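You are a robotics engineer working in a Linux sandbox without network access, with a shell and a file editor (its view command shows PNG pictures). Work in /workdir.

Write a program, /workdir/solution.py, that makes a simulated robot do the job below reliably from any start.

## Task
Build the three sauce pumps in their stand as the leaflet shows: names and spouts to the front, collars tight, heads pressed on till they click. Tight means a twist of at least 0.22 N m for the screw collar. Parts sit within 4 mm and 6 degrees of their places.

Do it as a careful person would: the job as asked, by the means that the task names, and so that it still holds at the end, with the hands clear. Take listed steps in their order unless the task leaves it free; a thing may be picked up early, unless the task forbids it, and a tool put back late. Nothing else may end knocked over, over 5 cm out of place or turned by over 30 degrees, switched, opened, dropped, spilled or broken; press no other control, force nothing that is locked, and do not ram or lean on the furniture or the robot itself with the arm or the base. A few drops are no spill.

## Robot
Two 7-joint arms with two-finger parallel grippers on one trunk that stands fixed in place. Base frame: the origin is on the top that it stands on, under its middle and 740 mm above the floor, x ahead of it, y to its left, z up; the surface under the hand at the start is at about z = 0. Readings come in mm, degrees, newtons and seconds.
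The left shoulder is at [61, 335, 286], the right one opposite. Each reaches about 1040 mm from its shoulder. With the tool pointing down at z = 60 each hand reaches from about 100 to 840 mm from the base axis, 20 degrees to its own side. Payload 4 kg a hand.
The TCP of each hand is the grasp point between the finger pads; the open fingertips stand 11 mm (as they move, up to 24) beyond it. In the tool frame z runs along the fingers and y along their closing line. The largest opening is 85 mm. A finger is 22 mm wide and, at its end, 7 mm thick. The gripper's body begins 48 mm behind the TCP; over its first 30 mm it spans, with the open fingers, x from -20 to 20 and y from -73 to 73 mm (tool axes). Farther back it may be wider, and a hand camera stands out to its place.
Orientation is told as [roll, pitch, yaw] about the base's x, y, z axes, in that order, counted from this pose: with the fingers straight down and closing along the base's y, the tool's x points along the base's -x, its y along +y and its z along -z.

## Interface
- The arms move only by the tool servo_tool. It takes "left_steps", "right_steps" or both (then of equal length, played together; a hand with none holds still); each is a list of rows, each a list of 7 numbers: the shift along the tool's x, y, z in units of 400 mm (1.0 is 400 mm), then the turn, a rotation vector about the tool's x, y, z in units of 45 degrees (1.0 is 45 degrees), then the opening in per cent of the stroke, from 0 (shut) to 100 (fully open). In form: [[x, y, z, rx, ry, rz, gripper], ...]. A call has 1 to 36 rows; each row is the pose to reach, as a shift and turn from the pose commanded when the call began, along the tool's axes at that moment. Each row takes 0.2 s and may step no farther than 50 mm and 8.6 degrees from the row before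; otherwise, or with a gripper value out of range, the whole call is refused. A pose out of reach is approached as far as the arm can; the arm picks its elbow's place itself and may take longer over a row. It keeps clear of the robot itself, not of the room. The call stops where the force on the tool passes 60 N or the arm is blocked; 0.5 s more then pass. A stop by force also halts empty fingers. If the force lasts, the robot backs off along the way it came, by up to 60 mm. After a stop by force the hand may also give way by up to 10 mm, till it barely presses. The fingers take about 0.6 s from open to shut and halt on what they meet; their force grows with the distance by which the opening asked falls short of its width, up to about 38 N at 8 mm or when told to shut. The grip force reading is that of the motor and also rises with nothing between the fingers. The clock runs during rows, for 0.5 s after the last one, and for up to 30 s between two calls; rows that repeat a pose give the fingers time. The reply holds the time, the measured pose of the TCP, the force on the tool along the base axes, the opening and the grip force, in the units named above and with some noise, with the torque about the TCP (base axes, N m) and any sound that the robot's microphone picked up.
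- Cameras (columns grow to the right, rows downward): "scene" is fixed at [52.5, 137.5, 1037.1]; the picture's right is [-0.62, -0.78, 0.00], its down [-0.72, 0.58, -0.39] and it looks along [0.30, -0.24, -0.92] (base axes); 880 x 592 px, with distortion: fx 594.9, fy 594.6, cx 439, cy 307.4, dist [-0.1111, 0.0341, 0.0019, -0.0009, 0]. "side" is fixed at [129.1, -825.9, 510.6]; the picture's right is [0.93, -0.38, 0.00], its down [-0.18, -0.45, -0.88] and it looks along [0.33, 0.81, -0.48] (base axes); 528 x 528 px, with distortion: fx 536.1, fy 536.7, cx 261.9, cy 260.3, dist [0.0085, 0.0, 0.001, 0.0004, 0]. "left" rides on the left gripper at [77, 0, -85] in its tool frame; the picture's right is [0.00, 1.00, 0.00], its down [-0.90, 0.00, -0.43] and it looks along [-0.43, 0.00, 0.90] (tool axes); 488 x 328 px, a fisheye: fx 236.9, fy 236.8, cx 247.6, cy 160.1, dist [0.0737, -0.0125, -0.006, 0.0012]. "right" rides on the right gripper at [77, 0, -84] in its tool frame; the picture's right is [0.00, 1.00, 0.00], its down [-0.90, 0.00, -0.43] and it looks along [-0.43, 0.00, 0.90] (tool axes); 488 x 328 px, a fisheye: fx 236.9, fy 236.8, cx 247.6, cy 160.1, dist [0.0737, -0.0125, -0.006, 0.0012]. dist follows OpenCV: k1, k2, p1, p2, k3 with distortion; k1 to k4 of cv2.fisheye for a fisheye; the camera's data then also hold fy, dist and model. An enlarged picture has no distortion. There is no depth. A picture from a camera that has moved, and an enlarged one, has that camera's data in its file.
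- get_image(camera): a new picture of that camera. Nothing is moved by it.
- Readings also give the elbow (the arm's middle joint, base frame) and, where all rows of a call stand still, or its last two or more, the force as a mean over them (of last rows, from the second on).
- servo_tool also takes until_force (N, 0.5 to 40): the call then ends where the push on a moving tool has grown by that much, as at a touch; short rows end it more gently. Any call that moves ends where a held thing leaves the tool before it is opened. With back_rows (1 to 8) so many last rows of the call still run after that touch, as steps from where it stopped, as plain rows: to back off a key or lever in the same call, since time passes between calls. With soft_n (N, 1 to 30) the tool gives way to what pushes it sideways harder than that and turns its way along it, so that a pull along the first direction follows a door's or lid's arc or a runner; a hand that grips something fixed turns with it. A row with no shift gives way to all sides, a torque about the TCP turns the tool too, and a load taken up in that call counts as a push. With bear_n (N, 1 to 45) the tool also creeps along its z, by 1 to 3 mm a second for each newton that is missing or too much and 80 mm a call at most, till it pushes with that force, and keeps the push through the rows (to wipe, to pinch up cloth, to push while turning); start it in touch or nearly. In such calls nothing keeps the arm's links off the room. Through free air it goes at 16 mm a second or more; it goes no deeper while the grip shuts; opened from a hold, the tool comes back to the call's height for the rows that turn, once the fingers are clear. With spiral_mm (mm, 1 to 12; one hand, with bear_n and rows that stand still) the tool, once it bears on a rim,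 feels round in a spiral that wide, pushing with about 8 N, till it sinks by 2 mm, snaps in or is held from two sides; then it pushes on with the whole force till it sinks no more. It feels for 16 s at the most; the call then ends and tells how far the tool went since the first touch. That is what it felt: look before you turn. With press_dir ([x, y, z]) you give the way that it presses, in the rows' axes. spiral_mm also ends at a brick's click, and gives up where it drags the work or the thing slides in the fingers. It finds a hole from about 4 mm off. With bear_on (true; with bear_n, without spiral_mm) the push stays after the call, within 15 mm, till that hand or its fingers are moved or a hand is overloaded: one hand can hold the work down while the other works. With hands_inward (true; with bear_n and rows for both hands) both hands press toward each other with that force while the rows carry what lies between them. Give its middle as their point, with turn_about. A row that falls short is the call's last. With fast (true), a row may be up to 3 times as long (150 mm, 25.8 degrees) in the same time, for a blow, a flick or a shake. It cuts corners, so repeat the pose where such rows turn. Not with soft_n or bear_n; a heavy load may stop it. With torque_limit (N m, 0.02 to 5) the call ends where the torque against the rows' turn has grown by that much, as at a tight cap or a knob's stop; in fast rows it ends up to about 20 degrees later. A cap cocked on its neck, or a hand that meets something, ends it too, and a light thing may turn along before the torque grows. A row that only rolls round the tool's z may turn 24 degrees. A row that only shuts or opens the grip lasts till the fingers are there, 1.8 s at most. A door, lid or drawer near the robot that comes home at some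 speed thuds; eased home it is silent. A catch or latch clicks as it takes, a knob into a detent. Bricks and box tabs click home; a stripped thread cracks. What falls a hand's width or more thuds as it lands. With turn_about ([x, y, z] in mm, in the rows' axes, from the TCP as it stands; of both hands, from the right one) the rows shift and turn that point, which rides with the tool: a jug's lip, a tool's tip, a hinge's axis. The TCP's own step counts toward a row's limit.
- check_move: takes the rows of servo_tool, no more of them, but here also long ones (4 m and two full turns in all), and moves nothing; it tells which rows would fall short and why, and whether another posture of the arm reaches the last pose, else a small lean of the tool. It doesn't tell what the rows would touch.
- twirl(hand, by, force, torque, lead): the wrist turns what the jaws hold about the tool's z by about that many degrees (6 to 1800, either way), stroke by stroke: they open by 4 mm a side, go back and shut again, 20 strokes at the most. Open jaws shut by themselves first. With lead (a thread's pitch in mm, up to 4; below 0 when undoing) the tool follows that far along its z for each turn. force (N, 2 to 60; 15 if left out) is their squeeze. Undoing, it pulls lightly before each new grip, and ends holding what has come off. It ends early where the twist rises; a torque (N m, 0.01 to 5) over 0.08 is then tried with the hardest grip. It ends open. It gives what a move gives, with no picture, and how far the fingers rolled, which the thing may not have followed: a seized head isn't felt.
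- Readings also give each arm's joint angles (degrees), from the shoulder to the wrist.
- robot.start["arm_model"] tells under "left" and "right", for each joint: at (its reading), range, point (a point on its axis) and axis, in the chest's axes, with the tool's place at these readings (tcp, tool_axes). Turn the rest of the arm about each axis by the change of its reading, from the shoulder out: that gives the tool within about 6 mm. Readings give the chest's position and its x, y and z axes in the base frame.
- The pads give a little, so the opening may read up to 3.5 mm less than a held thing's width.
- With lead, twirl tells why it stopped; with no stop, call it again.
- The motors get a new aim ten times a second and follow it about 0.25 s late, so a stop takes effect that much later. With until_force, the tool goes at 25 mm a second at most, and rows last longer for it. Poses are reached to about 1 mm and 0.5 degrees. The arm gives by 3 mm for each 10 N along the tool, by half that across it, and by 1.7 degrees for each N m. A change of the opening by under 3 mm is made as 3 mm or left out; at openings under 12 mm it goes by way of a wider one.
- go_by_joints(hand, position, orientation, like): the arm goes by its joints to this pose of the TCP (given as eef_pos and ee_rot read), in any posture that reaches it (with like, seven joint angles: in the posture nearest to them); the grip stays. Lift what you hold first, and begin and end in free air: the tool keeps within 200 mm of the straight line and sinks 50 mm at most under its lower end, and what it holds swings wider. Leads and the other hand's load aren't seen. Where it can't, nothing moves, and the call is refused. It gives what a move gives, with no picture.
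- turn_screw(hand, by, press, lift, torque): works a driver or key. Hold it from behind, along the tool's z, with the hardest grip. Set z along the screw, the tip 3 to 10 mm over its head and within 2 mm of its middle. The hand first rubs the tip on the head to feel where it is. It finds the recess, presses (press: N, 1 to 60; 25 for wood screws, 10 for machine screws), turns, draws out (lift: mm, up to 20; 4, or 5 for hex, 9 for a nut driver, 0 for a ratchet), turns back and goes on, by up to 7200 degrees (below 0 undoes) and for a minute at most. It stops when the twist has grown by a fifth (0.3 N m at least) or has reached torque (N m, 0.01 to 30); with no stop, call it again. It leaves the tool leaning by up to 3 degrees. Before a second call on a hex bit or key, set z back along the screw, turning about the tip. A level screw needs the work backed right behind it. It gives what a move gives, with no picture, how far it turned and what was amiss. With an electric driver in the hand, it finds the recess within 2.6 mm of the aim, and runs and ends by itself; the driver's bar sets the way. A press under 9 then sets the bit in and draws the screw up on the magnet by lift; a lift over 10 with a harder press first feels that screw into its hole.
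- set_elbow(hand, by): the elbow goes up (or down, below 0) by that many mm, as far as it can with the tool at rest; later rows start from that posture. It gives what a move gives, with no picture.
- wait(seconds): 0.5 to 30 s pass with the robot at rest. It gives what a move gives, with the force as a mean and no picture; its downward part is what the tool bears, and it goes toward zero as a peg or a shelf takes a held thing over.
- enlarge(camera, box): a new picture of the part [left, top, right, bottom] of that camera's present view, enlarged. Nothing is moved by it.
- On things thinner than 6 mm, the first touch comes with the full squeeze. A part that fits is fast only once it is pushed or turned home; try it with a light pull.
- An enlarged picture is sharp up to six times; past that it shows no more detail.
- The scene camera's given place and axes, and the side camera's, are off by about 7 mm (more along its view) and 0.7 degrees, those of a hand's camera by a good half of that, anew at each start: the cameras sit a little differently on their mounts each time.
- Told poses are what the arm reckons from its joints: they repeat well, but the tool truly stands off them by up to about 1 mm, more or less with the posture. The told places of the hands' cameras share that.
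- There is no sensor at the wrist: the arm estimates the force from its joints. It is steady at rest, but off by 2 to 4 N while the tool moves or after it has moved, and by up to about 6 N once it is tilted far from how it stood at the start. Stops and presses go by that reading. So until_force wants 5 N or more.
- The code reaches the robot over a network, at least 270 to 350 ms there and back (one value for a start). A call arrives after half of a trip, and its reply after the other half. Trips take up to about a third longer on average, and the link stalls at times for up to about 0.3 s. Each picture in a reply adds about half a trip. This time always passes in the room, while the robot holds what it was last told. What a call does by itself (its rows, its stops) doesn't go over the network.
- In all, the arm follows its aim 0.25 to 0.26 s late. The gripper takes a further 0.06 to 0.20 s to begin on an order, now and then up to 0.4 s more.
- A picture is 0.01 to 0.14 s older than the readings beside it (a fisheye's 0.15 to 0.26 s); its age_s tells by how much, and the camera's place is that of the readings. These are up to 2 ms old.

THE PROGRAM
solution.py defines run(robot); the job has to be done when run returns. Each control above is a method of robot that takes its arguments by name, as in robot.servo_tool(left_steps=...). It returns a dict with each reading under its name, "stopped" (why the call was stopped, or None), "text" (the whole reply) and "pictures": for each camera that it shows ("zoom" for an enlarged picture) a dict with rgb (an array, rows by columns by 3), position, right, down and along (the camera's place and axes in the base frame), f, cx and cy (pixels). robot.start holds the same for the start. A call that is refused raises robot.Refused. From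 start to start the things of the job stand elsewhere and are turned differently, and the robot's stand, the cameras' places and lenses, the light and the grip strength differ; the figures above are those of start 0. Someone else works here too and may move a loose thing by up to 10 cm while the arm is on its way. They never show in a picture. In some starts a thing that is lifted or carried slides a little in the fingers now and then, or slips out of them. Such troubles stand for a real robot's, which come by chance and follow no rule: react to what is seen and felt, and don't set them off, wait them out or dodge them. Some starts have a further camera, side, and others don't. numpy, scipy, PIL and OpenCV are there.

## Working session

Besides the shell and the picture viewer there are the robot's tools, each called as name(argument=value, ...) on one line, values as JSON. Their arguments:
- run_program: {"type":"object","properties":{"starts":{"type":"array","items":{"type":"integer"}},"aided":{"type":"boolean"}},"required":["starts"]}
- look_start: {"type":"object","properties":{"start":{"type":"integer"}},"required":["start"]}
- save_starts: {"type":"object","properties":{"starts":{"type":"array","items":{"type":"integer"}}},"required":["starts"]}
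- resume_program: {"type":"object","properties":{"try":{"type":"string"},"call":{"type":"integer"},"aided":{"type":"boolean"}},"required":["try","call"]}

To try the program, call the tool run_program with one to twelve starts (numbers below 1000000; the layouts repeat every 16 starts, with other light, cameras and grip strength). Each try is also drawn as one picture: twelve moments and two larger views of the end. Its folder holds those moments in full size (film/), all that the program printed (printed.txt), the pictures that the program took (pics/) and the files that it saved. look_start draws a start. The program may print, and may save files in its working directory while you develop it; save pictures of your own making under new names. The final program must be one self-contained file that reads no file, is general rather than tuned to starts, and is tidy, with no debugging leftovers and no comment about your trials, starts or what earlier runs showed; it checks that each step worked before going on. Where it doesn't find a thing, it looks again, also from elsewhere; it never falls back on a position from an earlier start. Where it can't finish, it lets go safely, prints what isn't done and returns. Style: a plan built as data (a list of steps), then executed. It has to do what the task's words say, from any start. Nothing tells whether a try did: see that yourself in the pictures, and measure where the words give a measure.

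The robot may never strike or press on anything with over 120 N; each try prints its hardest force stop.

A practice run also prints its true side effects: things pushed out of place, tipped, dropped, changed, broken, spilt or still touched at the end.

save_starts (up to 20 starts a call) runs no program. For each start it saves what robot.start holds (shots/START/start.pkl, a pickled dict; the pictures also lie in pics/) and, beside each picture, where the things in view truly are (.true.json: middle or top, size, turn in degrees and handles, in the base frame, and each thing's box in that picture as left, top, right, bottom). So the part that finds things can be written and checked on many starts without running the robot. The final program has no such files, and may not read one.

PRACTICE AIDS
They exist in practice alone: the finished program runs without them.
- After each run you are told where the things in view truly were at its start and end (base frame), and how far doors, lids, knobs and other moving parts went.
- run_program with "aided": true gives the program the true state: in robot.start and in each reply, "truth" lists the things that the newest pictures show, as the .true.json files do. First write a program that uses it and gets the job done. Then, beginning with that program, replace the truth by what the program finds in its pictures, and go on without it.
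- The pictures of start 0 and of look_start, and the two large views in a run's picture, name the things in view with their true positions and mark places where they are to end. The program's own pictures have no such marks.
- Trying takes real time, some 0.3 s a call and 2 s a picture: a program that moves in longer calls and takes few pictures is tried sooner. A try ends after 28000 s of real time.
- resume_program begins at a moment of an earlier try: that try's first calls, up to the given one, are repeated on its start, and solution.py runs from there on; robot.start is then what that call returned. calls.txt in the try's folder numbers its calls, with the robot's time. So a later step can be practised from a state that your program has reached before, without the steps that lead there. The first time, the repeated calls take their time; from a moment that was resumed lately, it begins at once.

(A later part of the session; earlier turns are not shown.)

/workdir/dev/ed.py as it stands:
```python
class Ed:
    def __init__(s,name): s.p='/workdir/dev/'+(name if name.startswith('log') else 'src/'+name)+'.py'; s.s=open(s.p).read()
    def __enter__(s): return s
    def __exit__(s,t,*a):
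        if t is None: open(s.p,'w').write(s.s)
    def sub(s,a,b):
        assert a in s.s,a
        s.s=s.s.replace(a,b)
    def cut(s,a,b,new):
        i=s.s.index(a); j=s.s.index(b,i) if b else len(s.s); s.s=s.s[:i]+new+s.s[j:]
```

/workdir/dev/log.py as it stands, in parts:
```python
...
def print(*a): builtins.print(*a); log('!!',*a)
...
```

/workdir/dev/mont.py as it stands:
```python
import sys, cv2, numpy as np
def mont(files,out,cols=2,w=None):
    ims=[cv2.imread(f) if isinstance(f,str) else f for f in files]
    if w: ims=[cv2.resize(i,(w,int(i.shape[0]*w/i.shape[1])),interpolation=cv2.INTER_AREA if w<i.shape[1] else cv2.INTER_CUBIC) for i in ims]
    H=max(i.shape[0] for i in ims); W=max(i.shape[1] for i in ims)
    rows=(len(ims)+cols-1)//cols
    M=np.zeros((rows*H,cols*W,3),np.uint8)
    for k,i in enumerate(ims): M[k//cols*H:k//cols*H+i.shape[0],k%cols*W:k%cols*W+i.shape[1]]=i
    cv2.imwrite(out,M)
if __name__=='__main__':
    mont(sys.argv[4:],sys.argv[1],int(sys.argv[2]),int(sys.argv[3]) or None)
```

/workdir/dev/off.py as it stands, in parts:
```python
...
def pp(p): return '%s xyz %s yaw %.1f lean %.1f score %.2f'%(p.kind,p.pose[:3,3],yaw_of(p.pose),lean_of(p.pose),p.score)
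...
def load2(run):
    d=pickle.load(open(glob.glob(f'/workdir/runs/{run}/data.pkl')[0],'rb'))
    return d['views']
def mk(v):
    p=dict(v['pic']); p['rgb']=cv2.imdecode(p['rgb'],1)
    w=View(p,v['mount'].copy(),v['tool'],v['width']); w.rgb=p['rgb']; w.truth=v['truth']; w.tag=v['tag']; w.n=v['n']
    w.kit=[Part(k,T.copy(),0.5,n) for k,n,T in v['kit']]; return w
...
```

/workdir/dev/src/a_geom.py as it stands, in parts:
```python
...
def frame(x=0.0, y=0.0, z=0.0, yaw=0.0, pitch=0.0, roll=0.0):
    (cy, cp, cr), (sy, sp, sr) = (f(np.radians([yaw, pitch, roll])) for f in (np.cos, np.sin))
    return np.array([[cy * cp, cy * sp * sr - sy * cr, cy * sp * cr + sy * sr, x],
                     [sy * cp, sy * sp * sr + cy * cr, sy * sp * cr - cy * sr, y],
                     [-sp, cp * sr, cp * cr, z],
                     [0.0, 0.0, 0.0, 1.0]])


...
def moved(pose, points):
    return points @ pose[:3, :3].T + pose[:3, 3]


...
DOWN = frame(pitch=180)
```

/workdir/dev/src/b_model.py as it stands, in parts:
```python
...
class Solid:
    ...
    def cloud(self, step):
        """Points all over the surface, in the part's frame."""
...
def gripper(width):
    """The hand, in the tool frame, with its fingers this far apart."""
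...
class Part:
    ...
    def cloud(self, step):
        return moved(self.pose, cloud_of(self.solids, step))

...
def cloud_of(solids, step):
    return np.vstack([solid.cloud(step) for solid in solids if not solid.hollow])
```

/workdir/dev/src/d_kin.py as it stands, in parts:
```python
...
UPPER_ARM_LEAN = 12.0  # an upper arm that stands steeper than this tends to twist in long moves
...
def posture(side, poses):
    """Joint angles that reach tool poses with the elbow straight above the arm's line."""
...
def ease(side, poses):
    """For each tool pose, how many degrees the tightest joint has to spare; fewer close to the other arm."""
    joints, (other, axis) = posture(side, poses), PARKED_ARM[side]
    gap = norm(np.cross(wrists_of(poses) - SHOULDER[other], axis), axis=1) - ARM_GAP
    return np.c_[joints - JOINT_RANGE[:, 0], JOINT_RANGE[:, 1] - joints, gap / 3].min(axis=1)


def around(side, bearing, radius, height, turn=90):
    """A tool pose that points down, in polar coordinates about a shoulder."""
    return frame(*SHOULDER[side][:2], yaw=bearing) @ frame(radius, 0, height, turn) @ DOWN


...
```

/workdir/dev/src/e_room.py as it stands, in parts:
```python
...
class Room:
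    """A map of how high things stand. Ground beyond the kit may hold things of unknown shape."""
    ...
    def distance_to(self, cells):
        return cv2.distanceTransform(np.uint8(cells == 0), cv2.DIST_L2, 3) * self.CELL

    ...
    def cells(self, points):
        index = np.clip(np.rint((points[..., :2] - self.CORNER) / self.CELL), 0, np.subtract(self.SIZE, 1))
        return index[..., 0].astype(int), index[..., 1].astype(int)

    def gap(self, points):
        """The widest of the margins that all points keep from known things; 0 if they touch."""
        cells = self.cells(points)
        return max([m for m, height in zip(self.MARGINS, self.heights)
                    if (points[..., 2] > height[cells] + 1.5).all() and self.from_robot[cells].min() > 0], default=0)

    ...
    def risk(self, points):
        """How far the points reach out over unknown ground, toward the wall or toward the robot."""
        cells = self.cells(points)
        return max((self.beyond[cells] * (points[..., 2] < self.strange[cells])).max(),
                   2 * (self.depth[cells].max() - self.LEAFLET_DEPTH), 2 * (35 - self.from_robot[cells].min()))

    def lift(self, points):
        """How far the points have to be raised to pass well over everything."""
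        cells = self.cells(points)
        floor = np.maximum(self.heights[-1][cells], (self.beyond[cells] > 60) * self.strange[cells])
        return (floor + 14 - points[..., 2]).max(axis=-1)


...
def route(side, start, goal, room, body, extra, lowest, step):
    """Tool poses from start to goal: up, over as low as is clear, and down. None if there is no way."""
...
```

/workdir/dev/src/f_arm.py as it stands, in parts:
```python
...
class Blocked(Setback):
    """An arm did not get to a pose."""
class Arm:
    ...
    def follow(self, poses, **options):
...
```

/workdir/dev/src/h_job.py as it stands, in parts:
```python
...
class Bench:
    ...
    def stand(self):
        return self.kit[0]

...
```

```bash
cd /workdir; cat dev/src/g_hold.py dev/src/d_kin.py dev/src/a_geom.py; cat dev/off.py dev/log.py
```

```text
# -------------------------------------------------------------------------------- grasps

def both_ways(*angles):
    return tuple(dict.fromkeys(sign * angle for angle in angles for sign in (1, -1)))


ALL_ROUND = tuple(range(0, 360, 15))
LEANS = both_ways(0, 12, 24, 36, 45, 57, 78, 90, 123, 135)
THROAT = 52.0  # how far behind the fingertips a wide part may reach without meeting the fingers' links


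@dataclass(frozen=True)
class Hold:
    """How a kind of part is gripped and set in.

    It is gripped at one of its points, at one of its turns, leans and rolls, with the fingertips
    at most one of its bites past that point. Within span of their middle, they stay at least lowest
    over its foot. Its foot ends at the height seat in the stand. Counted from there, it meets its
    hole's rim at entry, may halt at perch till it is made fast, is felt into its hole if it stops
    above snag, and may be let go below loose. It comes down run_up in front of its place. It may
    sink in the fingers by sag, and a shift in them counts as seen if it exceeds blur.
    """
    height: float
    width: float
    points: tuple
    lowest: float
    turns: tuple
    seat: float
    entry: float
    perch: float = 0.0
    snag: float = 3.5
    loose: float = 3.5
    run_up: float = 0.0
    sag: float = 18.0
    blur: float = 2.5
    span: float = 11.0
    leans: tuple = LEANS
    rolls: tuple = (0,)
    bites: tuple = (16,)

    @property
    def clear(self):
        """The height over its seat at which the part passes over its hole's rim, even if it has sunk."""
        return self.entry + self.sag + 2


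HOLDS = {
    "crock": Hold(78, 56, ((0, 0, 50),), 34, (0, 90, 180, 270), seat=POCKET_FLOOR, entry=18, sag=32),
    "barrel": Hold(90, 19.4, ((0, 0, 84),), 72.5, ALL_ROUND, seat=18, entry=68),
    "collar": Hold(17, 47, ((0, 0, 9),), 2.5, ALL_ROUND, seat=75.5, entry=19, perch=4.4, snag=8, loose=8),
    "plunger": Hold(50, 12, ((0, 0, 27),), 24.5, ALL_ROUND, seat=88, entry=20, perch=17.5, snag=19, loose=19, span=5),
    "head": Hold(21, 26, ((0, 0, 10), (5, 0, 10), (-5, 0, 10)), 3, (0, 180, -15, 15, 165, 195, -30, 30, 150, 210),
                 seat=130, entry=8, perch=7.3, snag=10.8, loose=10.8),
    "pan": Hold(18, 3, tuple(itertools.product((18.4, -18.4), (44, -44, 38, -38, 50, -50), (13,))), 8.7, (90, 270),
                seat=RECESS_FLOOR, entry=10, snag=1.5, loose=9, run_up=25, blur=12),
}


def makeshift(kind, width, points, leans, **others):
    """A hold that only serves to lay a fallen part down more handily."""
    return kind, replace(HOLDS[kind], width=width, points=points, lowest=-99, leans=both_ways(*leans),
                         bites=(16, 8, 5.5, 3.5), **others)


MAKESHIFTS = (makeshift("barrel", 22, ((0, 0, 47),), (78, 90, 112, 135)),
              makeshift("barrel", 8, ((0, 0, 12),), (45, 57, 68, 78, 90, 112)),
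              makeshift("collar", 47, ((0, 0, 9),), (0, 24, 90, 156, 180)),
              makeshift("plunger", 12, ((0, 0, 10), (0, 0, 22)), (57, 78, 90, 102, 123)),
              makeshift("plunger", 50, tuple(itertools.product(both_ways(0, 7), both_ways(0, 7), (25,))), (0,),
                        rolls=(90, -90)),
              makeshift("head", 26, ((0, 0, 10),), (0, 24, 156, 180)),
              makeshift("head", 21, ((0, 0, 10.5),), (0, 15), rolls=(90, -90)),
              makeshift("head", 7.5, ((26, 0, 13.8), (40, 0, 13.6)), (0, 20), turns=(0, 180), rolls=ALL_ROUND),
              ("pan", replace(HOLDS["pan"], leans=(0,), rolls=both_ways(0, 11), points=tuple(
                  itertools.product((18.4, -18.4), both_ways(20, 30, 44, 58, 68, 105), (13,))))))


def grasps_of(part, hold):
    """Tool poses in the part's frame, each as deep as the part, the hand and the table allow, with a cost."""
    for point, turn, lean, roll in itertools.product(hold.points, hold.turns, hold.leans, hold.rolls):
        centred = frame(*point, turn, lean, roll) @ DOWN
        tool = part.pose @ centred
        floors = [(tool, 2.2, 11), (centred, hold.lowest, hold.span)][:1 + (abs(lean) <= 90)]
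        depth = min((pose[2, 3] - floor - span * abs(pose[2, 0])) / max(-pose[2, 2], 0.1)
                    for pose, floor, span in floors)
        x, y, z = moved(inv(centred), cloud_of(part.solids, 6)).T
        depth = min(depth, THROAT + z[(np.abs(x) < 20) & (np.abs(y) > 20)].min(initial=0))
        if depth > -6 and tool[2, 2] < -0.5 and abs(tool[2, 1]) < 0.5:
            cost = (180 - lean_of(tool)) / 2 + 60 * abs(tool[2, 1]) + 2 * min(norm(point[:2]), 5)
            for bite in sorted({min(depth, bite) for bite in hold.bites}):
                yield centred @ frame(z=bite - fingertip(hold.width)), cost + min(depth, 16) - bite


def strain(side, tool, body, room, rise=0.0):
    """How awkward a tool pose is, for the arm and among the things; infinite if it can't be taken."""
    spare = ease(side, [tool, raised(tool, rise)]).min()
    if spare < 2:
        return np.inf
    points = moved(tool, body)
    gap, roll = room.gap(points), abs(posture(side, tool)[0, 6])
    return 60 / spare + 40 / gap + room.risk(points) / 4 + max(roll - 125, 0) / 3 if gap else np.inf


def transfers(side, part, hold, goals, room):
    """The ways to carry a part to one of some goals, as (cost, opening, grasp, goal)."""
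    known = {}
    wide, narrow = ((hold.width + extra, np.vstack([cloud_of(gripper(round(hold.width + e)), 10) for e in (0, extra)]))
                    for extra in (18, 9))
    for grasp, cost in grasps_of(part, hold):
        taking, opening = min((strain(side, part.pose @ grasp, hand, room, 70) + 3 * rank, opening)
                              for rank, (opening, hand) in enumerate((wide, narrow)))
        for goal in goals if taking < np.inf else ():
            tool = goal @ grasp
            key = (np.round(tool, 1) + 0).tobytes()
            if key not in known and tool[2, 2] < -0.5:
                known[key] = (strain(side, tool, narrow[1], room, hold.entry + 40)
                              + abs(posture(side, tool)[0, 6]) / 60)
            if known.get(key, np.inf) < np.inf:
                yield cost + taking + known[key], opening, grasp, goal


def pushes(side, part, before, after, length=60):
    """The ways to slide a part with the shut fingertips, as (cost, start, end), in the room with and without it."""
    points, hand = part.cloud(5), cloud_of(gripper(0), 10)
    base = points[points[:, 2] < points[:, 2].min() + 15]
    for heading in ALL_ROUND:
        track = frame(*base.mean(0)[:2], yaw=heading)
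        behind = moved(inv(track), base)[:, 0].min() - 15
        space = [min(np.percentile(after.space(points + way * track[:3, 0]), 8), 40) for way in (length / 2, length)]
        for offset, turn, lean in itertools.product(both_ways(0, 7), (0, 90, 180, 270), both_ways(0, 12, 25)):
            tools = [track @ frame(behind + way, offset, 3 + abs(lean) / 5, turn, lean) @ DOWN @ frame(z=-fingertip(0))
                     for way in np.linspace(0, length + 8, 4)]
            if all(space) and strain(side, tools[0], hand, before, 70) < np.inf:
                cost = max(strain(side, tool, hand, after, 70) for tool in tools)
                yield cost + 2 * abs(offset) - sum(space), tools[0], tools[-1]


def alike(kind, pose):
    """The poses in which a part looks the same as in this one."""
    period = 360 if kind == "crock" else SYMMETRY[kind] or 15
    return [pose @ frame(yaw=yaw) for yaw in range(0, 360, period)]


# ---------------------------------------------------------------------------- kinematics

SHOULDER = {"left": np.array([60.0, 330.0, 285.8]), "right": np.array([60.0, -330.0, 285.8])}
JOINT_SIGNS = {"left": np.array([-1, 1, 1, 1, 1, 1, 1]), "right": np.array([1, 1, -1, 1, -1, 1, -1])}
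UPPER_ARM, FOREARM, HAND = 420.8, 314.4, 309.5
UPPER_ARM_LEAN = 12.0  # an upper arm that stands steeper than this tends to twist in long moves
JOINT_RANGE = np.array([[-150, 150], [-40, 110], [-90, 90], [14, 142], [-120, 120], [12, 113],
                        [-166, 166]])
PARKED_ARM = {"left": ("right", (0.28, -0.1, 0.95)), "right": ("left", (0.28, 0.1, 0.95))}
ARM_GAP = 103.0  # a wrist gets no nearer than this to the axis of the other, parked upper arm


def wrists_of(poses):
    poses = np.reshape(poses, (-1, 4, 4))
    return poses[:, :3, 3] - HAND * poses[:, :3, 2]


def posture(side, poses):
    """Joint angles that reach tool poses with the elbow straight above the arm's line."""
    poses = np.reshape(poses, (-1, 4, 4))
    wrist = wrists_of(poses) - SHOULDER[side]
    reach = norm(wrist, axis=1)
    swing = np.arctan2(wrist[:, 1], wrist[:, 0])
    bend = np.arccos(np.clip((reach ** 2 - UPPER_ARM ** 2 - FOREARM ** 2)
                             / (2 * UPPER_ARM * FOREARM), -1, 1))
    lift = np.arccos(wrist[:, 2] / reach) - np.arctan2(FOREARM * np.sin(bend),
                                                       UPPER_ARM + FOREARM * np.cos(bend))
    forearm = Rotation.from_euler("ZY", np.c_[swing, lift + bend]).as_matrix()
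    hand = forearm.transpose(0, 2, 1) @ poses[:, :3, :3]
    return np.degrees(np.c_[swing, lift, 0 * lift, bend, np.arctan2(hand[:, 1, 2], hand[:, 0, 2]),
                            np.arccos(np.clip(hand[:, 2, 2], -1, 1)),
                            np.arctan2(-hand[:, 2, 1], hand[:, 2, 0])])


def ease(side, poses):
    """For each tool pose, how many degrees the tightest joint has to spare; fewer close to the other arm."""
    joints, (other, axis) = posture(side, poses), PARKED_ARM[side]
    gap = norm(np.cross(wrists_of(poses) - SHOULDER[other], axis), axis=1) - ARM_GAP
    return np.c_[joints - JOINT_RANGE[:, 0], JOINT_RANGE[:, 1] - joints, gap / 3].min(axis=1)


def around(side, bearing, radius, height, turn=90):
    """A tool pose that points down, in polar coordinates about a shoulder."""
    return frame(*SHOULDER[side][:2], yaw=bearing) @ frame(radius, 0, height, turn) @ DOWN


def polar(side, pose):
    """A tool pose as bearing, radius, height, lean (two numbers) and unwrapped wrist roll."""
    x, y = pose[:2, 3] - SHOULDER[side][:2]
    bearing = np.degrees(np.arctan2(y, x))
    local = frame(yaw=-bearing) @ pose
    lean = unit(np.cross([0, 0, -1], local[:3, 2])) * (180 - lean_of(local))
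    roll = -yaw_of(twist([0, 0, 0, *-lean]) @ local @ DOWN) + 180
    wrist = posture(side, pose)[0, 6]
    return np.array([bearing, np.hypot(x, y), pose[2, 3], *lean[:2], wrist + wrap(roll - wrist)])


def from_polar(side, values):
    bearing, radius, height, lean_x, lean_y, roll = values
    return (frame(*SHOULDER[side][:2], yaw=bearing) @ twist([radius, 0, height, lean_x, lean_y, 0])
            @ frame(yaw=180 - roll) @ DOWN)


def between(start, goal, step=40.0, turn=7.5):
    """Poses along the straight line to a goal, without the start."""
    motion = motion_of(inv(start) @ goal)
    count = int(max(1, np.ceil(norm(motion[:3]) / step), np.ceil(norm(motion[3:]) / turn)))
    return [start @ twist(motion * (i + 1) / count) for i in range(count)]
"""Builds the three sauce pumps in their stand, as the leaflet shows.

The hand cameras survey the table and fit edge models of the parts to what they see. The
job is a list of steps, one for each part; a step looks again at its part and its place,
picks an arm and a grasp, sets the part in and checks the result by touch and by sight.
Lengths are in mm, angles in degrees, and poses are 4 x 4 matrices in the base frame.
"""
import itertools
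from contextlib import suppress
from dataclasses import dataclass, replace
from functools import lru_cache

import cv2
import numpy as np
from scipy import fft, ndimage
from scipy.spatial.transform import Rotation

inv = np.linalg.inv
norm = np.linalg.norm


# ------------------------------------------------------------------------------ geometry

def frame(x=0.0, y=0.0, z=0.0, yaw=0.0, pitch=0.0, roll=0.0):
    (cy, cp, cr), (sy, sp, sr) = (f(np.radians([yaw, pitch, roll])) for f in (np.cos, np.sin))
    return np.array([[cy * cp, cy * sp * sr - sy * cr, cy * sp * cr + sy * sr, x],
                     [sy * cp, sy * sp * sr + cy * cr, sy * sp * cr - cy * sr, y],
                     [-sp, cp * sr, cp * cr, z],
                     [0.0, 0.0, 0.0, 1.0]])


def twist(motion):
    """The pose made of a shift and a rotation vector."""
    pose = frame(*motion[:3])
    pose[:3, :3] = cv2.Rodrigues(np.radians(np.array(motion[3:], float)))[0]
    return pose


def motion_of(pose):
    return np.r_[pose[:3, 3], Rotation.from_matrix(pose[:3, :3]).as_rotvec(degrees=True)]


def moved(pose, points):
    return points @ pose[:3, :3].T + pose[:3, 3]


def raised(pose, height):
    return frame(z=height) @ pose


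def yaw_of(pose):
    return np.degrees(np.arctan2(pose[1, 0], pose[0, 0]))


def lean_of(pose):
    return np.degrees(np.arccos(np.clip(pose[2, 2], -1, 1)))


def wrap(angle):
    return (angle + 180) % 360 - 180


def unit(vectors):
    return vectors / np.maximum(norm(vectors, axis=-1, keepdims=True), 1e-9)


DOWN = frame(pitch=180)
import sys,pickle,time,glob,os
sys.path.insert(0,'/workdir/dev')
from mont import mont
for _f in sorted(glob.glob('/workdir/dev/src/*.py')):
    exec(compile(open(_f).read(),_f,'exec'))
np.set_printoptions(precision=2,suppress=True,linewidth=170)
def draw(view,parts,others=(),up=2,match=None):
    im=cv2.resize(view.rgb[:,:,::-1],None,fx=up,fy=up,interpolation=cv2.INTER_CUBIC)
    m=cv2.resize(view.clear(),None,fx=up,fy=up,interpolation=cv2.INTER_NEAREST)
    im[cv2.Canny(m*255,50,100)>0]=(255,0,0)
    for p in parts:
        pts,px,n,g=view.edges(p,[*parts,*others],step_for(p))
        for u in px: cv2.circle(im,tuple(np.int32(((u+0.5)*up-0.5)*16)),12,(0,255,0),-1,cv2.LINE_AA,4)
    return im
KN={'pump stand':'stand','pump barrel':'barrel','pump plunger':'plunger','screw collar':'collar','pump head':'head','drip pan':'pan'}
def from_truth(t):
    k=KN.get(t['name'],'crock' if 'crock' in t['name'] else None)
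    if k is None: return None
    T=frame(t['centre'][0],t['centre'][1],t['foot_top_z'][0],t['yaw']-90)
    if k=='head': T=T@frame(-24)
    p=Part(k,T); p.name=t['name']; p.tilt=t['tilt']; return p
def truth_parts(tr): return [p for p in map(from_truth,tr) if p]
def load(path,tags=None):
    d=pickle.load(open(path,'rb'))
    mounts={'left':np.eye(4),'right':np.eye(4)}
    vs=[]
    for v in d['views']:
        if v['side'] not in mounts or 'dist' in v['pic'] and v['pic']['dist'] is not None: continue
        if tags and v['tag'] not in tags: continue
        w=View(v['pic'],mounts[v['side']],v['tool'],v['width']); w.rgb=v['pic']['rgb']; w.side=v['side']; w.tag=v['tag']; w.truth=v.get('truth'); vs.append(w)
    return vs,mounts,truth_parts(d['truth'])
def pp(p): return '%s xyz %s yaw %.1f lean %.1f score %.2f'%(p.kind,p.pose[:3,3],yaw_of(p.pose),lean_of(p.pose),p.score)
def pinhole(p,f=200,size=(900,640)):
    K=np.array([[p['f'],0,p['cx']],[0,p['fy'],p['cy']],[0,0,1]]); K2=np.array([[f,0,size[0]/2],[0,f,size[1]/2],[0,0,1.]])
    if p['model']=='fisheye': m=cv2.fisheye.initUndistortRectifyMap(K,np.array(p['dist']),np.eye(3),K2,size,cv2.CV_32FC1)
    else: m=cv2.initUndistortRectifyMap(K,np.array(p['dist']),np.eye(3),K2,size,cv2.CV_32FC1)
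    q={k:v for k,v in p.items() if k not in('dist','model')}
    q.update(rgb=cv2.remap(p['rgb'],m[0],m[1],cv2.INTER_CUBIC),f=f,cx=size[0]/2,cy=size[1]/2); return q
def load2(run):
    d=pickle.load(open(glob.glob(f'/workdir/runs/{run}/data.pkl')[0],'rb'))
    return d['views']
def mk(v):
    p=dict(v['pic']); p['rgb']=cv2.imdecode(p['rgb'],1)
    w=View(p,v['mount'].copy(),v['tool'],v['width']); w.rgb=p['rgb']; w.truth=v['truth']; w.tag=v['tag']; w.n=v['n']
    w.kit=[Part(k,T.copy(),0.5,n) for k,n,T in v['kit']]; return w
def raw(w,size=380):
    im=cv2.resize(w.rgb[:,:,::-1],(size,size),interpolation=cv2.INTER_AREA if w.rgb.shape[0]>size else cv2.INTER_CUBIC)
    cv2.putText(im,'%d %s'%(w.n,w.tag.split('/')[-1]),(3,14),0,0.45,(0,255,255),1); return im


# ---- DEV LOGGING
import pickle, time, builtins, traceback
LOG=open('log.txt','w'); T0=time.time()
def log(*a): builtins.print(*a,file=LOG,flush=True)
def print(*a): builtins.print(*a); log('!!',*a)
np.set_printoptions(precision=1,suppress=True,linewidth=200)
TRUTH=[[]]; OUT=[]; STACK=[]; NC=[0]
KN={'pump stand':'stand','pump barrel':'barrel','pump plunger':'plunger','screw collar':'collar','pump head':'head','drip pan':'pan'}
def tr(part):
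    c=[t for t in TRUTH[0] or [] if KN.get(t['name'],'crock')==part.kind]
    if not c: return ''
    mid=moved(part.pose,np.array({'head':[24,0,10.5]}.get(part.kind,[0,0,part.cloud(100)[:,2].max()*0+max(s.z1 for s in part.solids)/2])))
    t=min(c,key=lambda t:norm(np.array(t['centre'])-mid))
    return ' | true-est %s dyaw %.0f tilt %s z %s'%(np.array(t['centre'])-mid,wrap(t['yaw']-90-yaw_of(part.pose)),t['tilt'],t['foot_top_z'])
def pp(p): return '%s %s yaw %.1f lean %.1f sc %.2f'%(p.name,p.pose[:3,3],yaw_of(p.pose),lean_of(p.pose),p.score)+tr(p)
_call=Arm.call
def call(s,control,**k):
    NC[0]+=1
    r=_call(s,control,**k); rows=k.get(s.side+'_steps')
    log('   #%d'%NC[0],s.side[0],'/'.join(STACK[-2:]),control[:5],len(rows) if rows else '',{a:b for a,b in k.items() if 'steps' not in a and a!='hand'} or '','t %.0f'%s.readings['t'],s.reading('eef_pos'),s.reading('ee_rot'),'F',s.reading('contact_force'),'w',s.width,'q',s.reading('joint angles').round().astype(int),(r or '')[:150])
    ex=[l for l in s.readings['text'].split('\n') if not l.startswith(('left_','right_','t:','chest','truth','stopped in')) and 'joints allow' not in l and not l.endswith('as the arm can: row 1')]
    if ex: log('        ',str(ex)[:400])
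    return r
Arm.call=call
def picture(s,box):
    NC[0]+=1
    r=s.robot.enlarge(camera=s.side,box=[int(v) for v in box]); p=r['pictures']['zoom']; TRUTH[0]=r.get('truth')
    q=dict(p); q['rgb']=cv2.imencode('.jpg',p['rgb'],[1,97,cv2.IMWRITE_JPEG_SAMPLING_FACTOR,cv2.IMWRITE_JPEG_SAMPLING_FACTOR_444])[1]
    OUT.append(dict(n=NC[0],tag='/'.join(STACK),side=s.side,pic=q,tool=s.pose,width=s.width,truth=r.get('truth'),mount=s.mount.copy(),kit=[(p.kind,p.name,p.pose.copy()) for p in JOB[0].kit]))
    log('   #%d'%NC[0],'picture',len(OUT)-1,'f %.0f'%p['f'])
    return View(p,s.mount,s.pose,s.width)
Arm.picture=picture
JOB=[None]
_si=Setback.__init__
def si(s,*a): _si(s,*a); log('  setback',*a)
Setback.__init__=si
def wrapm(cls,name,after=None):
    f=getattr(cls,name)
    def g(s,*a,**k):
        STACK.append(name)
        if cls is not Arm: JOB[0]=s
        try: r=f(s,*a,**k)
        finally: STACK.pop()
        if after: after(s,r,*a)
        return r
    setattr(cls,name,g)
def a_survey(s,r):
    TRUTH[0]=s.arms[0].robot.start.get('truth')
    for a in s.arms: log('mount',a.side,motion_of(a.mount).round(2).tolist())
    for p in s.kit: log('kit',pp(p))
wrapm(Bench,'survey',a_survey)
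wrapm(Bench,'refit',lambda s,r,p,v,*a:log('  refit',(STACK or [''])[-1],len(v),r,pp(p)))
wrapm(Bench,'seek',lambda s,r,p,*a:log('  seek',pp(p)))
wrapm(Bench,'find_name',lambda s,r,p:log('  named',r,pp(p)))
_fr=find_rolled
def find_rolled(*a):
    r=_fr(*a); log('  rolled',pp(r)); return r
_let=lettering
def lettering(*a):
    r=_let(*a); log('  strokes %.3f'%r); return r
wrapm(Job,'handy_way',lambda s,r,p,g:log('  way',r.arm.side,'cost %.0f lean %.0f turn %.0f'%(r.cost,180-lean_of(r.grasp),yaw_of(r.grasp@DOWN))))
wrapm(Job,'check',lambda s,r,st:log('  misfit',np.array(s.misfit(st))))
for n in ('orbit','scan','peek','overview','park','close_views','take_stock'): wrapm(Bench,n)
for n in ('pick','set_in','put_down','screw','push','true_up','nudge','clear_round'): wrapm(Job,n)
wrapm(Job,'mend_grasp',lambda s,r,a,*k:log('  inhand',r,pp(a.load)))
for n in ('align','straighten'): wrapm(Arm,n)
for n in ('lower','press'): wrapm(Arm,n,lambda s,r,*a:log('  ->',r))
_perf=Job.persist
def perf(s,title,*a):
    log('==== STEP',title,'real %.0f'%(time.time()-T0)); return _perf(s,title,*a)
Job.persist=perf
_run=_first=run
def run(robot):
    try: _run(robot)
    except Exception: print(traceback.format_exc())
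    import resource; log('end real %.0f cpu %.0f mem %d'%(time.time()-T0,time.process_time(),resource.getrusage(0).ru_maxrss//1024))
    pickle.dump(dict(views=OUT,truth=robot.start.get('truth')),open('data.pkl','wb'))
```

```bash
cd /workdir; cp -r dev/src dev/src_v13; grep -n "no clear way" runs/042_start148/log.txt | head -3; awk 'NR>=1' runs/042_start148/log.txt | grep -n -B14 -m1 "no clear way" | cut -c1-230
cat > dev/t120.py <<'E'
from off import *
vs=load2('042_start148')
v=mk(vs[-1]); print(v.n, v.tag)
kit=v.kit
for p in kit: print(pp(p))
v0=[x for x in vs if len(x['kit'])>10][0]
w0=mk(v0)
worktop=np.vstack([p.cloud(100) for p in w0.kit])
room=Room(kit,worktop)
start=frame(574.1,258,119.3,138.2,-0.4,0.5)@DOWN
body=cloud_of(gripper(85),12)
pts=moved(start,body)
print('lift',room.lift(pts),'gap',room.gap(pts),'depth',room.depth[room.cells(pts)].max(), 'risk', room.risk(pts))
goal=around('left',42,420,320)
print(route('left',start,goal,room,body,0,130,48) is not None)
E
cd dev; python3 t120.py
```

```text
503:  setback the left arm finds no clear way
504:  setback the left arm finds no clear way
505:  setback the left arm finds no clear way
489-   #334 l find_name servo 20  t 916 [484.  257.  109.9] [-0.2 -0.1 18.6] F [1.6 0.8 0.1] w 85.2 q [  3  31 -10 106   7  43 145] 
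490-   #335 picture 126 f 767
491-  refit find_name 1 True mustard [552.1 278.3   0. ] yaw 81.9 lean 0.0 sc 0.68 | true-est [-0.1 -0.3  0. ] dyaw -2 tilt 0 z [0.0, 78.0]
492-  strokes 0.044
493-   #336 l find_name servo 22  t 922 [536.6 312.8 292.6] [  0.   -0.1 170.9] F [ 0.9 -0.2 -1.1] w 85.2 q [ 23  26  33  80 -14  79  19] 
494-   #337 l find_name servo 15  t 927 [566.2 346.4 110. ] [  -0.2    0.1 -101.7] F [-0.3  0.   0.9] w 85.2 q [ 26  45  47  91 -36  60 -46] 
495-   #338 l find_name set_e  {'by': 300} t 929 [566.6 346.4 110.4] [  -0.1    0.2 -101.7] F [-0.9 -0.4  0.2] w 85.2 q [  3  38   8  90  -6  52 -71] 
496-   #339 picture 127 f 831
497-  refit find_name 1 True mustard [551.7 276.8   0. ] yaw 80.4 lean 0.0 sc 0.73 | true-est [0.3 1.2 0. ] dyaw -0 tilt 0 z [0.0, 78.0]
498-  strokes 0.326
499-   #340 l find_name servo 23  t 936 [574.1 258.  119.3] [  0.5  -0.4 138.2] F [-1.  -0.6  1. ] w 85.2 q [ -1  40 -14  86  11  56  25] 
500-   #341 picture 128 f 783
501-  refit find_name 1 True mustard [550.8 278.4   0. ] yaw 80.3 lean 0.0 sc 0.78 | true-est [ 1.2 -0.4  0. ] dyaw -0 tilt 0 z [0.0, 78.0]
502-  strokes 0.029
503:  setback the left arm finds no clear way
341 find_name
stand xyz [379.75 -44.84   0.  ] yaw 172.9 lean 0.0 score 0.50
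leaflet xyz [490.15 -69.61   0.  ] yaw -179.8 lean 0.0 score 0.50
pan xyz [214.28 -92.08   0.  ] yaw 169.9 lean 0.0 score 0.50
crock xyz [417.35  38.72   8.  ] yaw 172.7 lean 0.0 score 0.50
crock xyz [551.73 276.75   0.  ] yaw 80.4 lean 0.0 score 0.50
crock xyz [404.98 -47.73   8.  ] yaw 172.7 lean 0.0 score 0.50
barrel rack xyz [ 374.01 -394.8     0.  ] yaw 92.2 lean 0.0 score 0.50
plunger rack xyz [ 349.43 -321.97    0.  ] yaw 94.4 lean 0.0 score 0.50
collar xyz [295.84 202.94   0.  ] yaw -0.0 lean 0.0 score 0.50
collar xyz [410.97 164.39   0.  ] yaw -0.0 lean 0.0 score 0.50
collar xyz [114.05  47.98   0.  ] yaw -0.0 lean 0.0 score 0.50
barrel xyz [ 232.19 -386.65    0.  ] yaw -0.0 lean 0.0 score 0.50
barrel xyz [ 146.53 -400.51    0.  ] yaw -0.0 lean 0.0 score 0.50
barrel xyz [ 437.34 -434.34    0.  ] yaw 0.0 lean 0.0 score 0.50
head xyz [ 208.17 -214.98    0.  ] yaw -171.1 lean 0.0 score 0.50
head xyz [ 318.38 -259.36    0.  ] yaw 176.4 lean 0.0 score 0.50
head xyz [ 417.47 -217.48    0.  ] yaw 179.4 lean 0.0 score 0.50
plunger xyz [ 415.31 -316.93    5.  ] yaw 94.1 lean 0.0 score 0.50
plunger xyz [ 349.77 -321.98    5.  ] yaw 94.1 lean 0.0 score 0.50
plunger xyz [ 284.08 -326.98    5.  ] yaw 94.1 lean 0.0 score 0.50
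lift 1728.1005627001555 gap 0 depth 174.7066779572257 risk 69.41335591445142
False
```

```bash
cd /workdir; grep -c "no clear way" runs/0[34]*/log.txt | grep -v ":0"; grep -n "from_robot\|LEAFLET_DEPTH\|WALL_DEPTH\|\.depth\|\.heights" dev/src/*.py | cut -c1-170; cat dev/t96.py | head -60
```

```text
runs/033_start110/log.txt:1
runs/033_start122/log.txt:4
runs/033_start127/log.txt:1
runs/037_start104/log.txt:2
runs/042_start106/log.txt:2
runs/042_start148/log.txt:77
dev/src/c_sfind.py:163:    return x < (0 if abs(y) < leaflet.solids[0].half_y else -Room.WALL_DEPTH)
dev/src/e_room.py:10:    STRANGE_HEIGHT, LEAFLET_HEIGHT, LEAFLET_DEPTH, WALL_DEPTH = 180.0, 275.0, 140.0, 188.0
dev/src/e_room.py:21:        self.from_robot = self.distance_to(robot > 0) - self.distance_to(robot == 0)
dev/src/e_room.py:25:            self.depth = self.beyond = np.zeros(self.SIZE, np.float32)
dev/src/e_room.py:27:            self.depth = (leaflet[:2, 3] - ground) @ leaflet[:2, 0]
dev/src/e_room.py:32:        self.strange = np.where(self.depth > 0, self.LEAFLET_HEIGHT, self.STRANGE_HEIGHT)
dev/src/e_room.py:34:        wall = np.float32(2000) * (self.depth > self.WALL_DEPTH - self.MARGINS[-1])
dev/src/e_room.py:35:        self.heights = [np.maximum(cv2.dilate(height, disc), wall) for disc in discs]
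dev/src/e_room.py:43:        return self.distance_to((self.heights[0] > 0) | (self.beyond > 40) | (self.from_robot < 0))[self.cells(spots)]
dev/src/e_room.py:52:        return max([m for m, height in zip(self.MARGINS, self.heights)
dev/src/e_room.py:53:                    if (points[..., 2] > height[cells] + 1.5).all() and self.from_robot[cells].min() > 0], default=0)
dev/src/e_room.py:66:                   2 * (self.depth[cells].max() - self.LEAFLET_DEPTH), 2 * (35 - self.from_robot[cells].min()))
dev/src/e_room.py:71:        floor = np.maximum(self.heights[-1][cells], (self.beyond[cells] > 60) * self.strange[cells])
dev/src/e_room.py:104:        spare, aloof = ease(side, poses).min(), room.from_robot[room.cells(points)].min(axis=1)
from t90 import *
w=int(sys.argv[1]); c=collections.Counter()
for layout in range(w,16,2):
    for k,s in enumerate(PLAN):
        j=FJ(layout)
        for q in PLAN[:k]: j.part_for(q).pose=j.seat(q)
        p=j.target=j.part_for(s); nv,res,acts,cost=check(j,s,p); c[nv,res,tuple(acts)]+=1
        if nv<2 or res!='ok' or acts: print(layout,s,p.pose[:2,3].round(),nv,res,acts,flush=True)
print(c)
```

```bash
cd /workdir/dev; cat > e120.py <<'E'
from ed import Ed
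with Ed('e_room') as e:
    e.sub('''    """A map of how high things stand. Ground beyond the kit may hold things of unknown shape."""
''','''    """Maps of how high things stand, and of the leeway to the robot and to the wall behind the leaflet.

    Ground beyond the kit may hold things of unknown shape.
    """
''')
    e.sub("STRANGE_HEIGHT, LEAFLET_HEIGHT, LEAFLET_DEPTH, WALL_DEPTH = 180.0, 275.0, 140.0, 188.0","STRANGE_HEIGHT, LEAFLET_HEIGHT, WALL_DEPTH, AMPLE_LEEWAY = 180.0, 275.0, 188.0, 35.0")
    e.sub("        self.from_robot = self.distance_to(robot > 0) - self.distance_to(robot == 0)\n","")
    e.sub("self.depth = self.beyond = np.zeros","depth = self.beyond = np.zeros")
    e.sub("            self.depth = (leaflet","            depth = (leaflet")
    e.sub("        self.strange = np.where(self.depth > 0, self.LEAFLET_HEIGHT, self.STRANGE_HEIGHT)\n",
"""        self.strange = np.where(depth > 0, self.LEAFLET_HEIGHT, self.STRANGE_HEIGHT)
        self.leeway = np.dstack([self.distance_to(robot > 0) - self.distance_to(robot == 0),
                                 self.WALL_DEPTH - self.MARGINS[-1] - depth])
""")
    e.sub("""        wall = np.float32(2000) * (self.depth > self.WALL_DEPTH - self.MARGINS[-1])
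        self.heights = [np.maximum(cv2.dilate(height, disc), wall) for disc in discs]
""","""        self.heights = [cv2.dilate(height, disc) for disc in discs]
""")
    e.sub("""        return self.distance_to((self.heights[0] > 0) | (self.beyond > 40) | (self.from_robot < 0))[self.cells(spots)]
""","""        taken = (self.heights[0] > 0) | (self.beyond > 40) | (self.leeway.min(axis=2) < 0)
        return self.distance_to(taken)[self.cells(spots)]
""")
    e.sub("and self.from_robot[cells].min() > 0]","and self.leeway[cells].min() > 0]")
    e.sub("""                   2 * (self.depth[cells].max() - self.LEAFLET_DEPTH), 2 * (35 - self.from_robot[cells].min()))""",
"""                   2 * (self.AMPLE_LEEWAY - self.leeway[cells].min()))""")
    e.sub("""        spare, aloof = ease(side, poses).min(), room.from_robot[room.cells(points)].min(axis=1)
        if spare > min(0, ease(side, start)[0]) - 3 and aloof.min() > min(8, aloof[0], aloof[-1]) - 4:
            steep, squeeze = max(UPPER_ARM_LEAN - posture(side, poses)[:, 1].min(), 0), max(35 - aloof.min(), 0)
""","""        spare, leeway = ease(side, poses).min(), room.leeway[room.cells(points)].min(axis=1)
        if spare > min(0, ease(side, start)[0]) - 3 and (leeway > leeway[[0, -1]].min(axis=0, initial=8) - 4).all():
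            steep = max(UPPER_ARM_LEAN - posture(side, poses)[:, 1].min(), 0)
            squeeze = np.maximum(room.AMPLE_LEEWAY - leeway.min(axis=0), 0).sum()
""")
with Ed('f_arm') as e:
    e.sub('''        if poses is None:
            raise Blocked(f"the {self.side} arm finds no clear way")
        stopped = self.follow(poses)
''','''        stopped = "there is no clear way" if poses is None else self.follow(poses)
''')
    e.sub("arm stopped on its way: {stopped or 'out of reach'}","arm did not get there: {stopped or 'out of reach'}")
E
python3 e120.py; sed -i "s/'depth',room.depth\[room.cells(pts)\].max(), /'leeway',room.leeway[room.cells(pts)].min(0), /" t120.py; python3 t120.py | tail -2
(python3 t96.py 0 > o1.txt 2>&1 &) ; python3 t96.py 1 > o2.txt 2>&1; sleep 20; cat o1.txt o2.txt
```

```text
lift -31.992410674454206 gap 0 leeway [396.59  -0.71] risk 71.41335591445142
True
8 chili crock [ 280. -660.] 2 ok ['carry']
10 drip pan [ 320. -120.] 2 ok ['carry']
14 drip pan [ 440. -220.] 2 ok ['carry']
Counter({(2, 'ok', ()): 125, (2, 'ok', ('carry',)): 3})
1 drip pan [ 220. -620.] 2 ok ['carry']
3 chili head [426. 175.] 2 ok ['carry']
7 drip pan [ 220. -620.] 2 ok ['carry']
9 drip pan [ 440. -160.] 2 ok ['carry']
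Counter({(2, 'ok', ()): 124, (2, 'ok', ('carry',)): 4})
```

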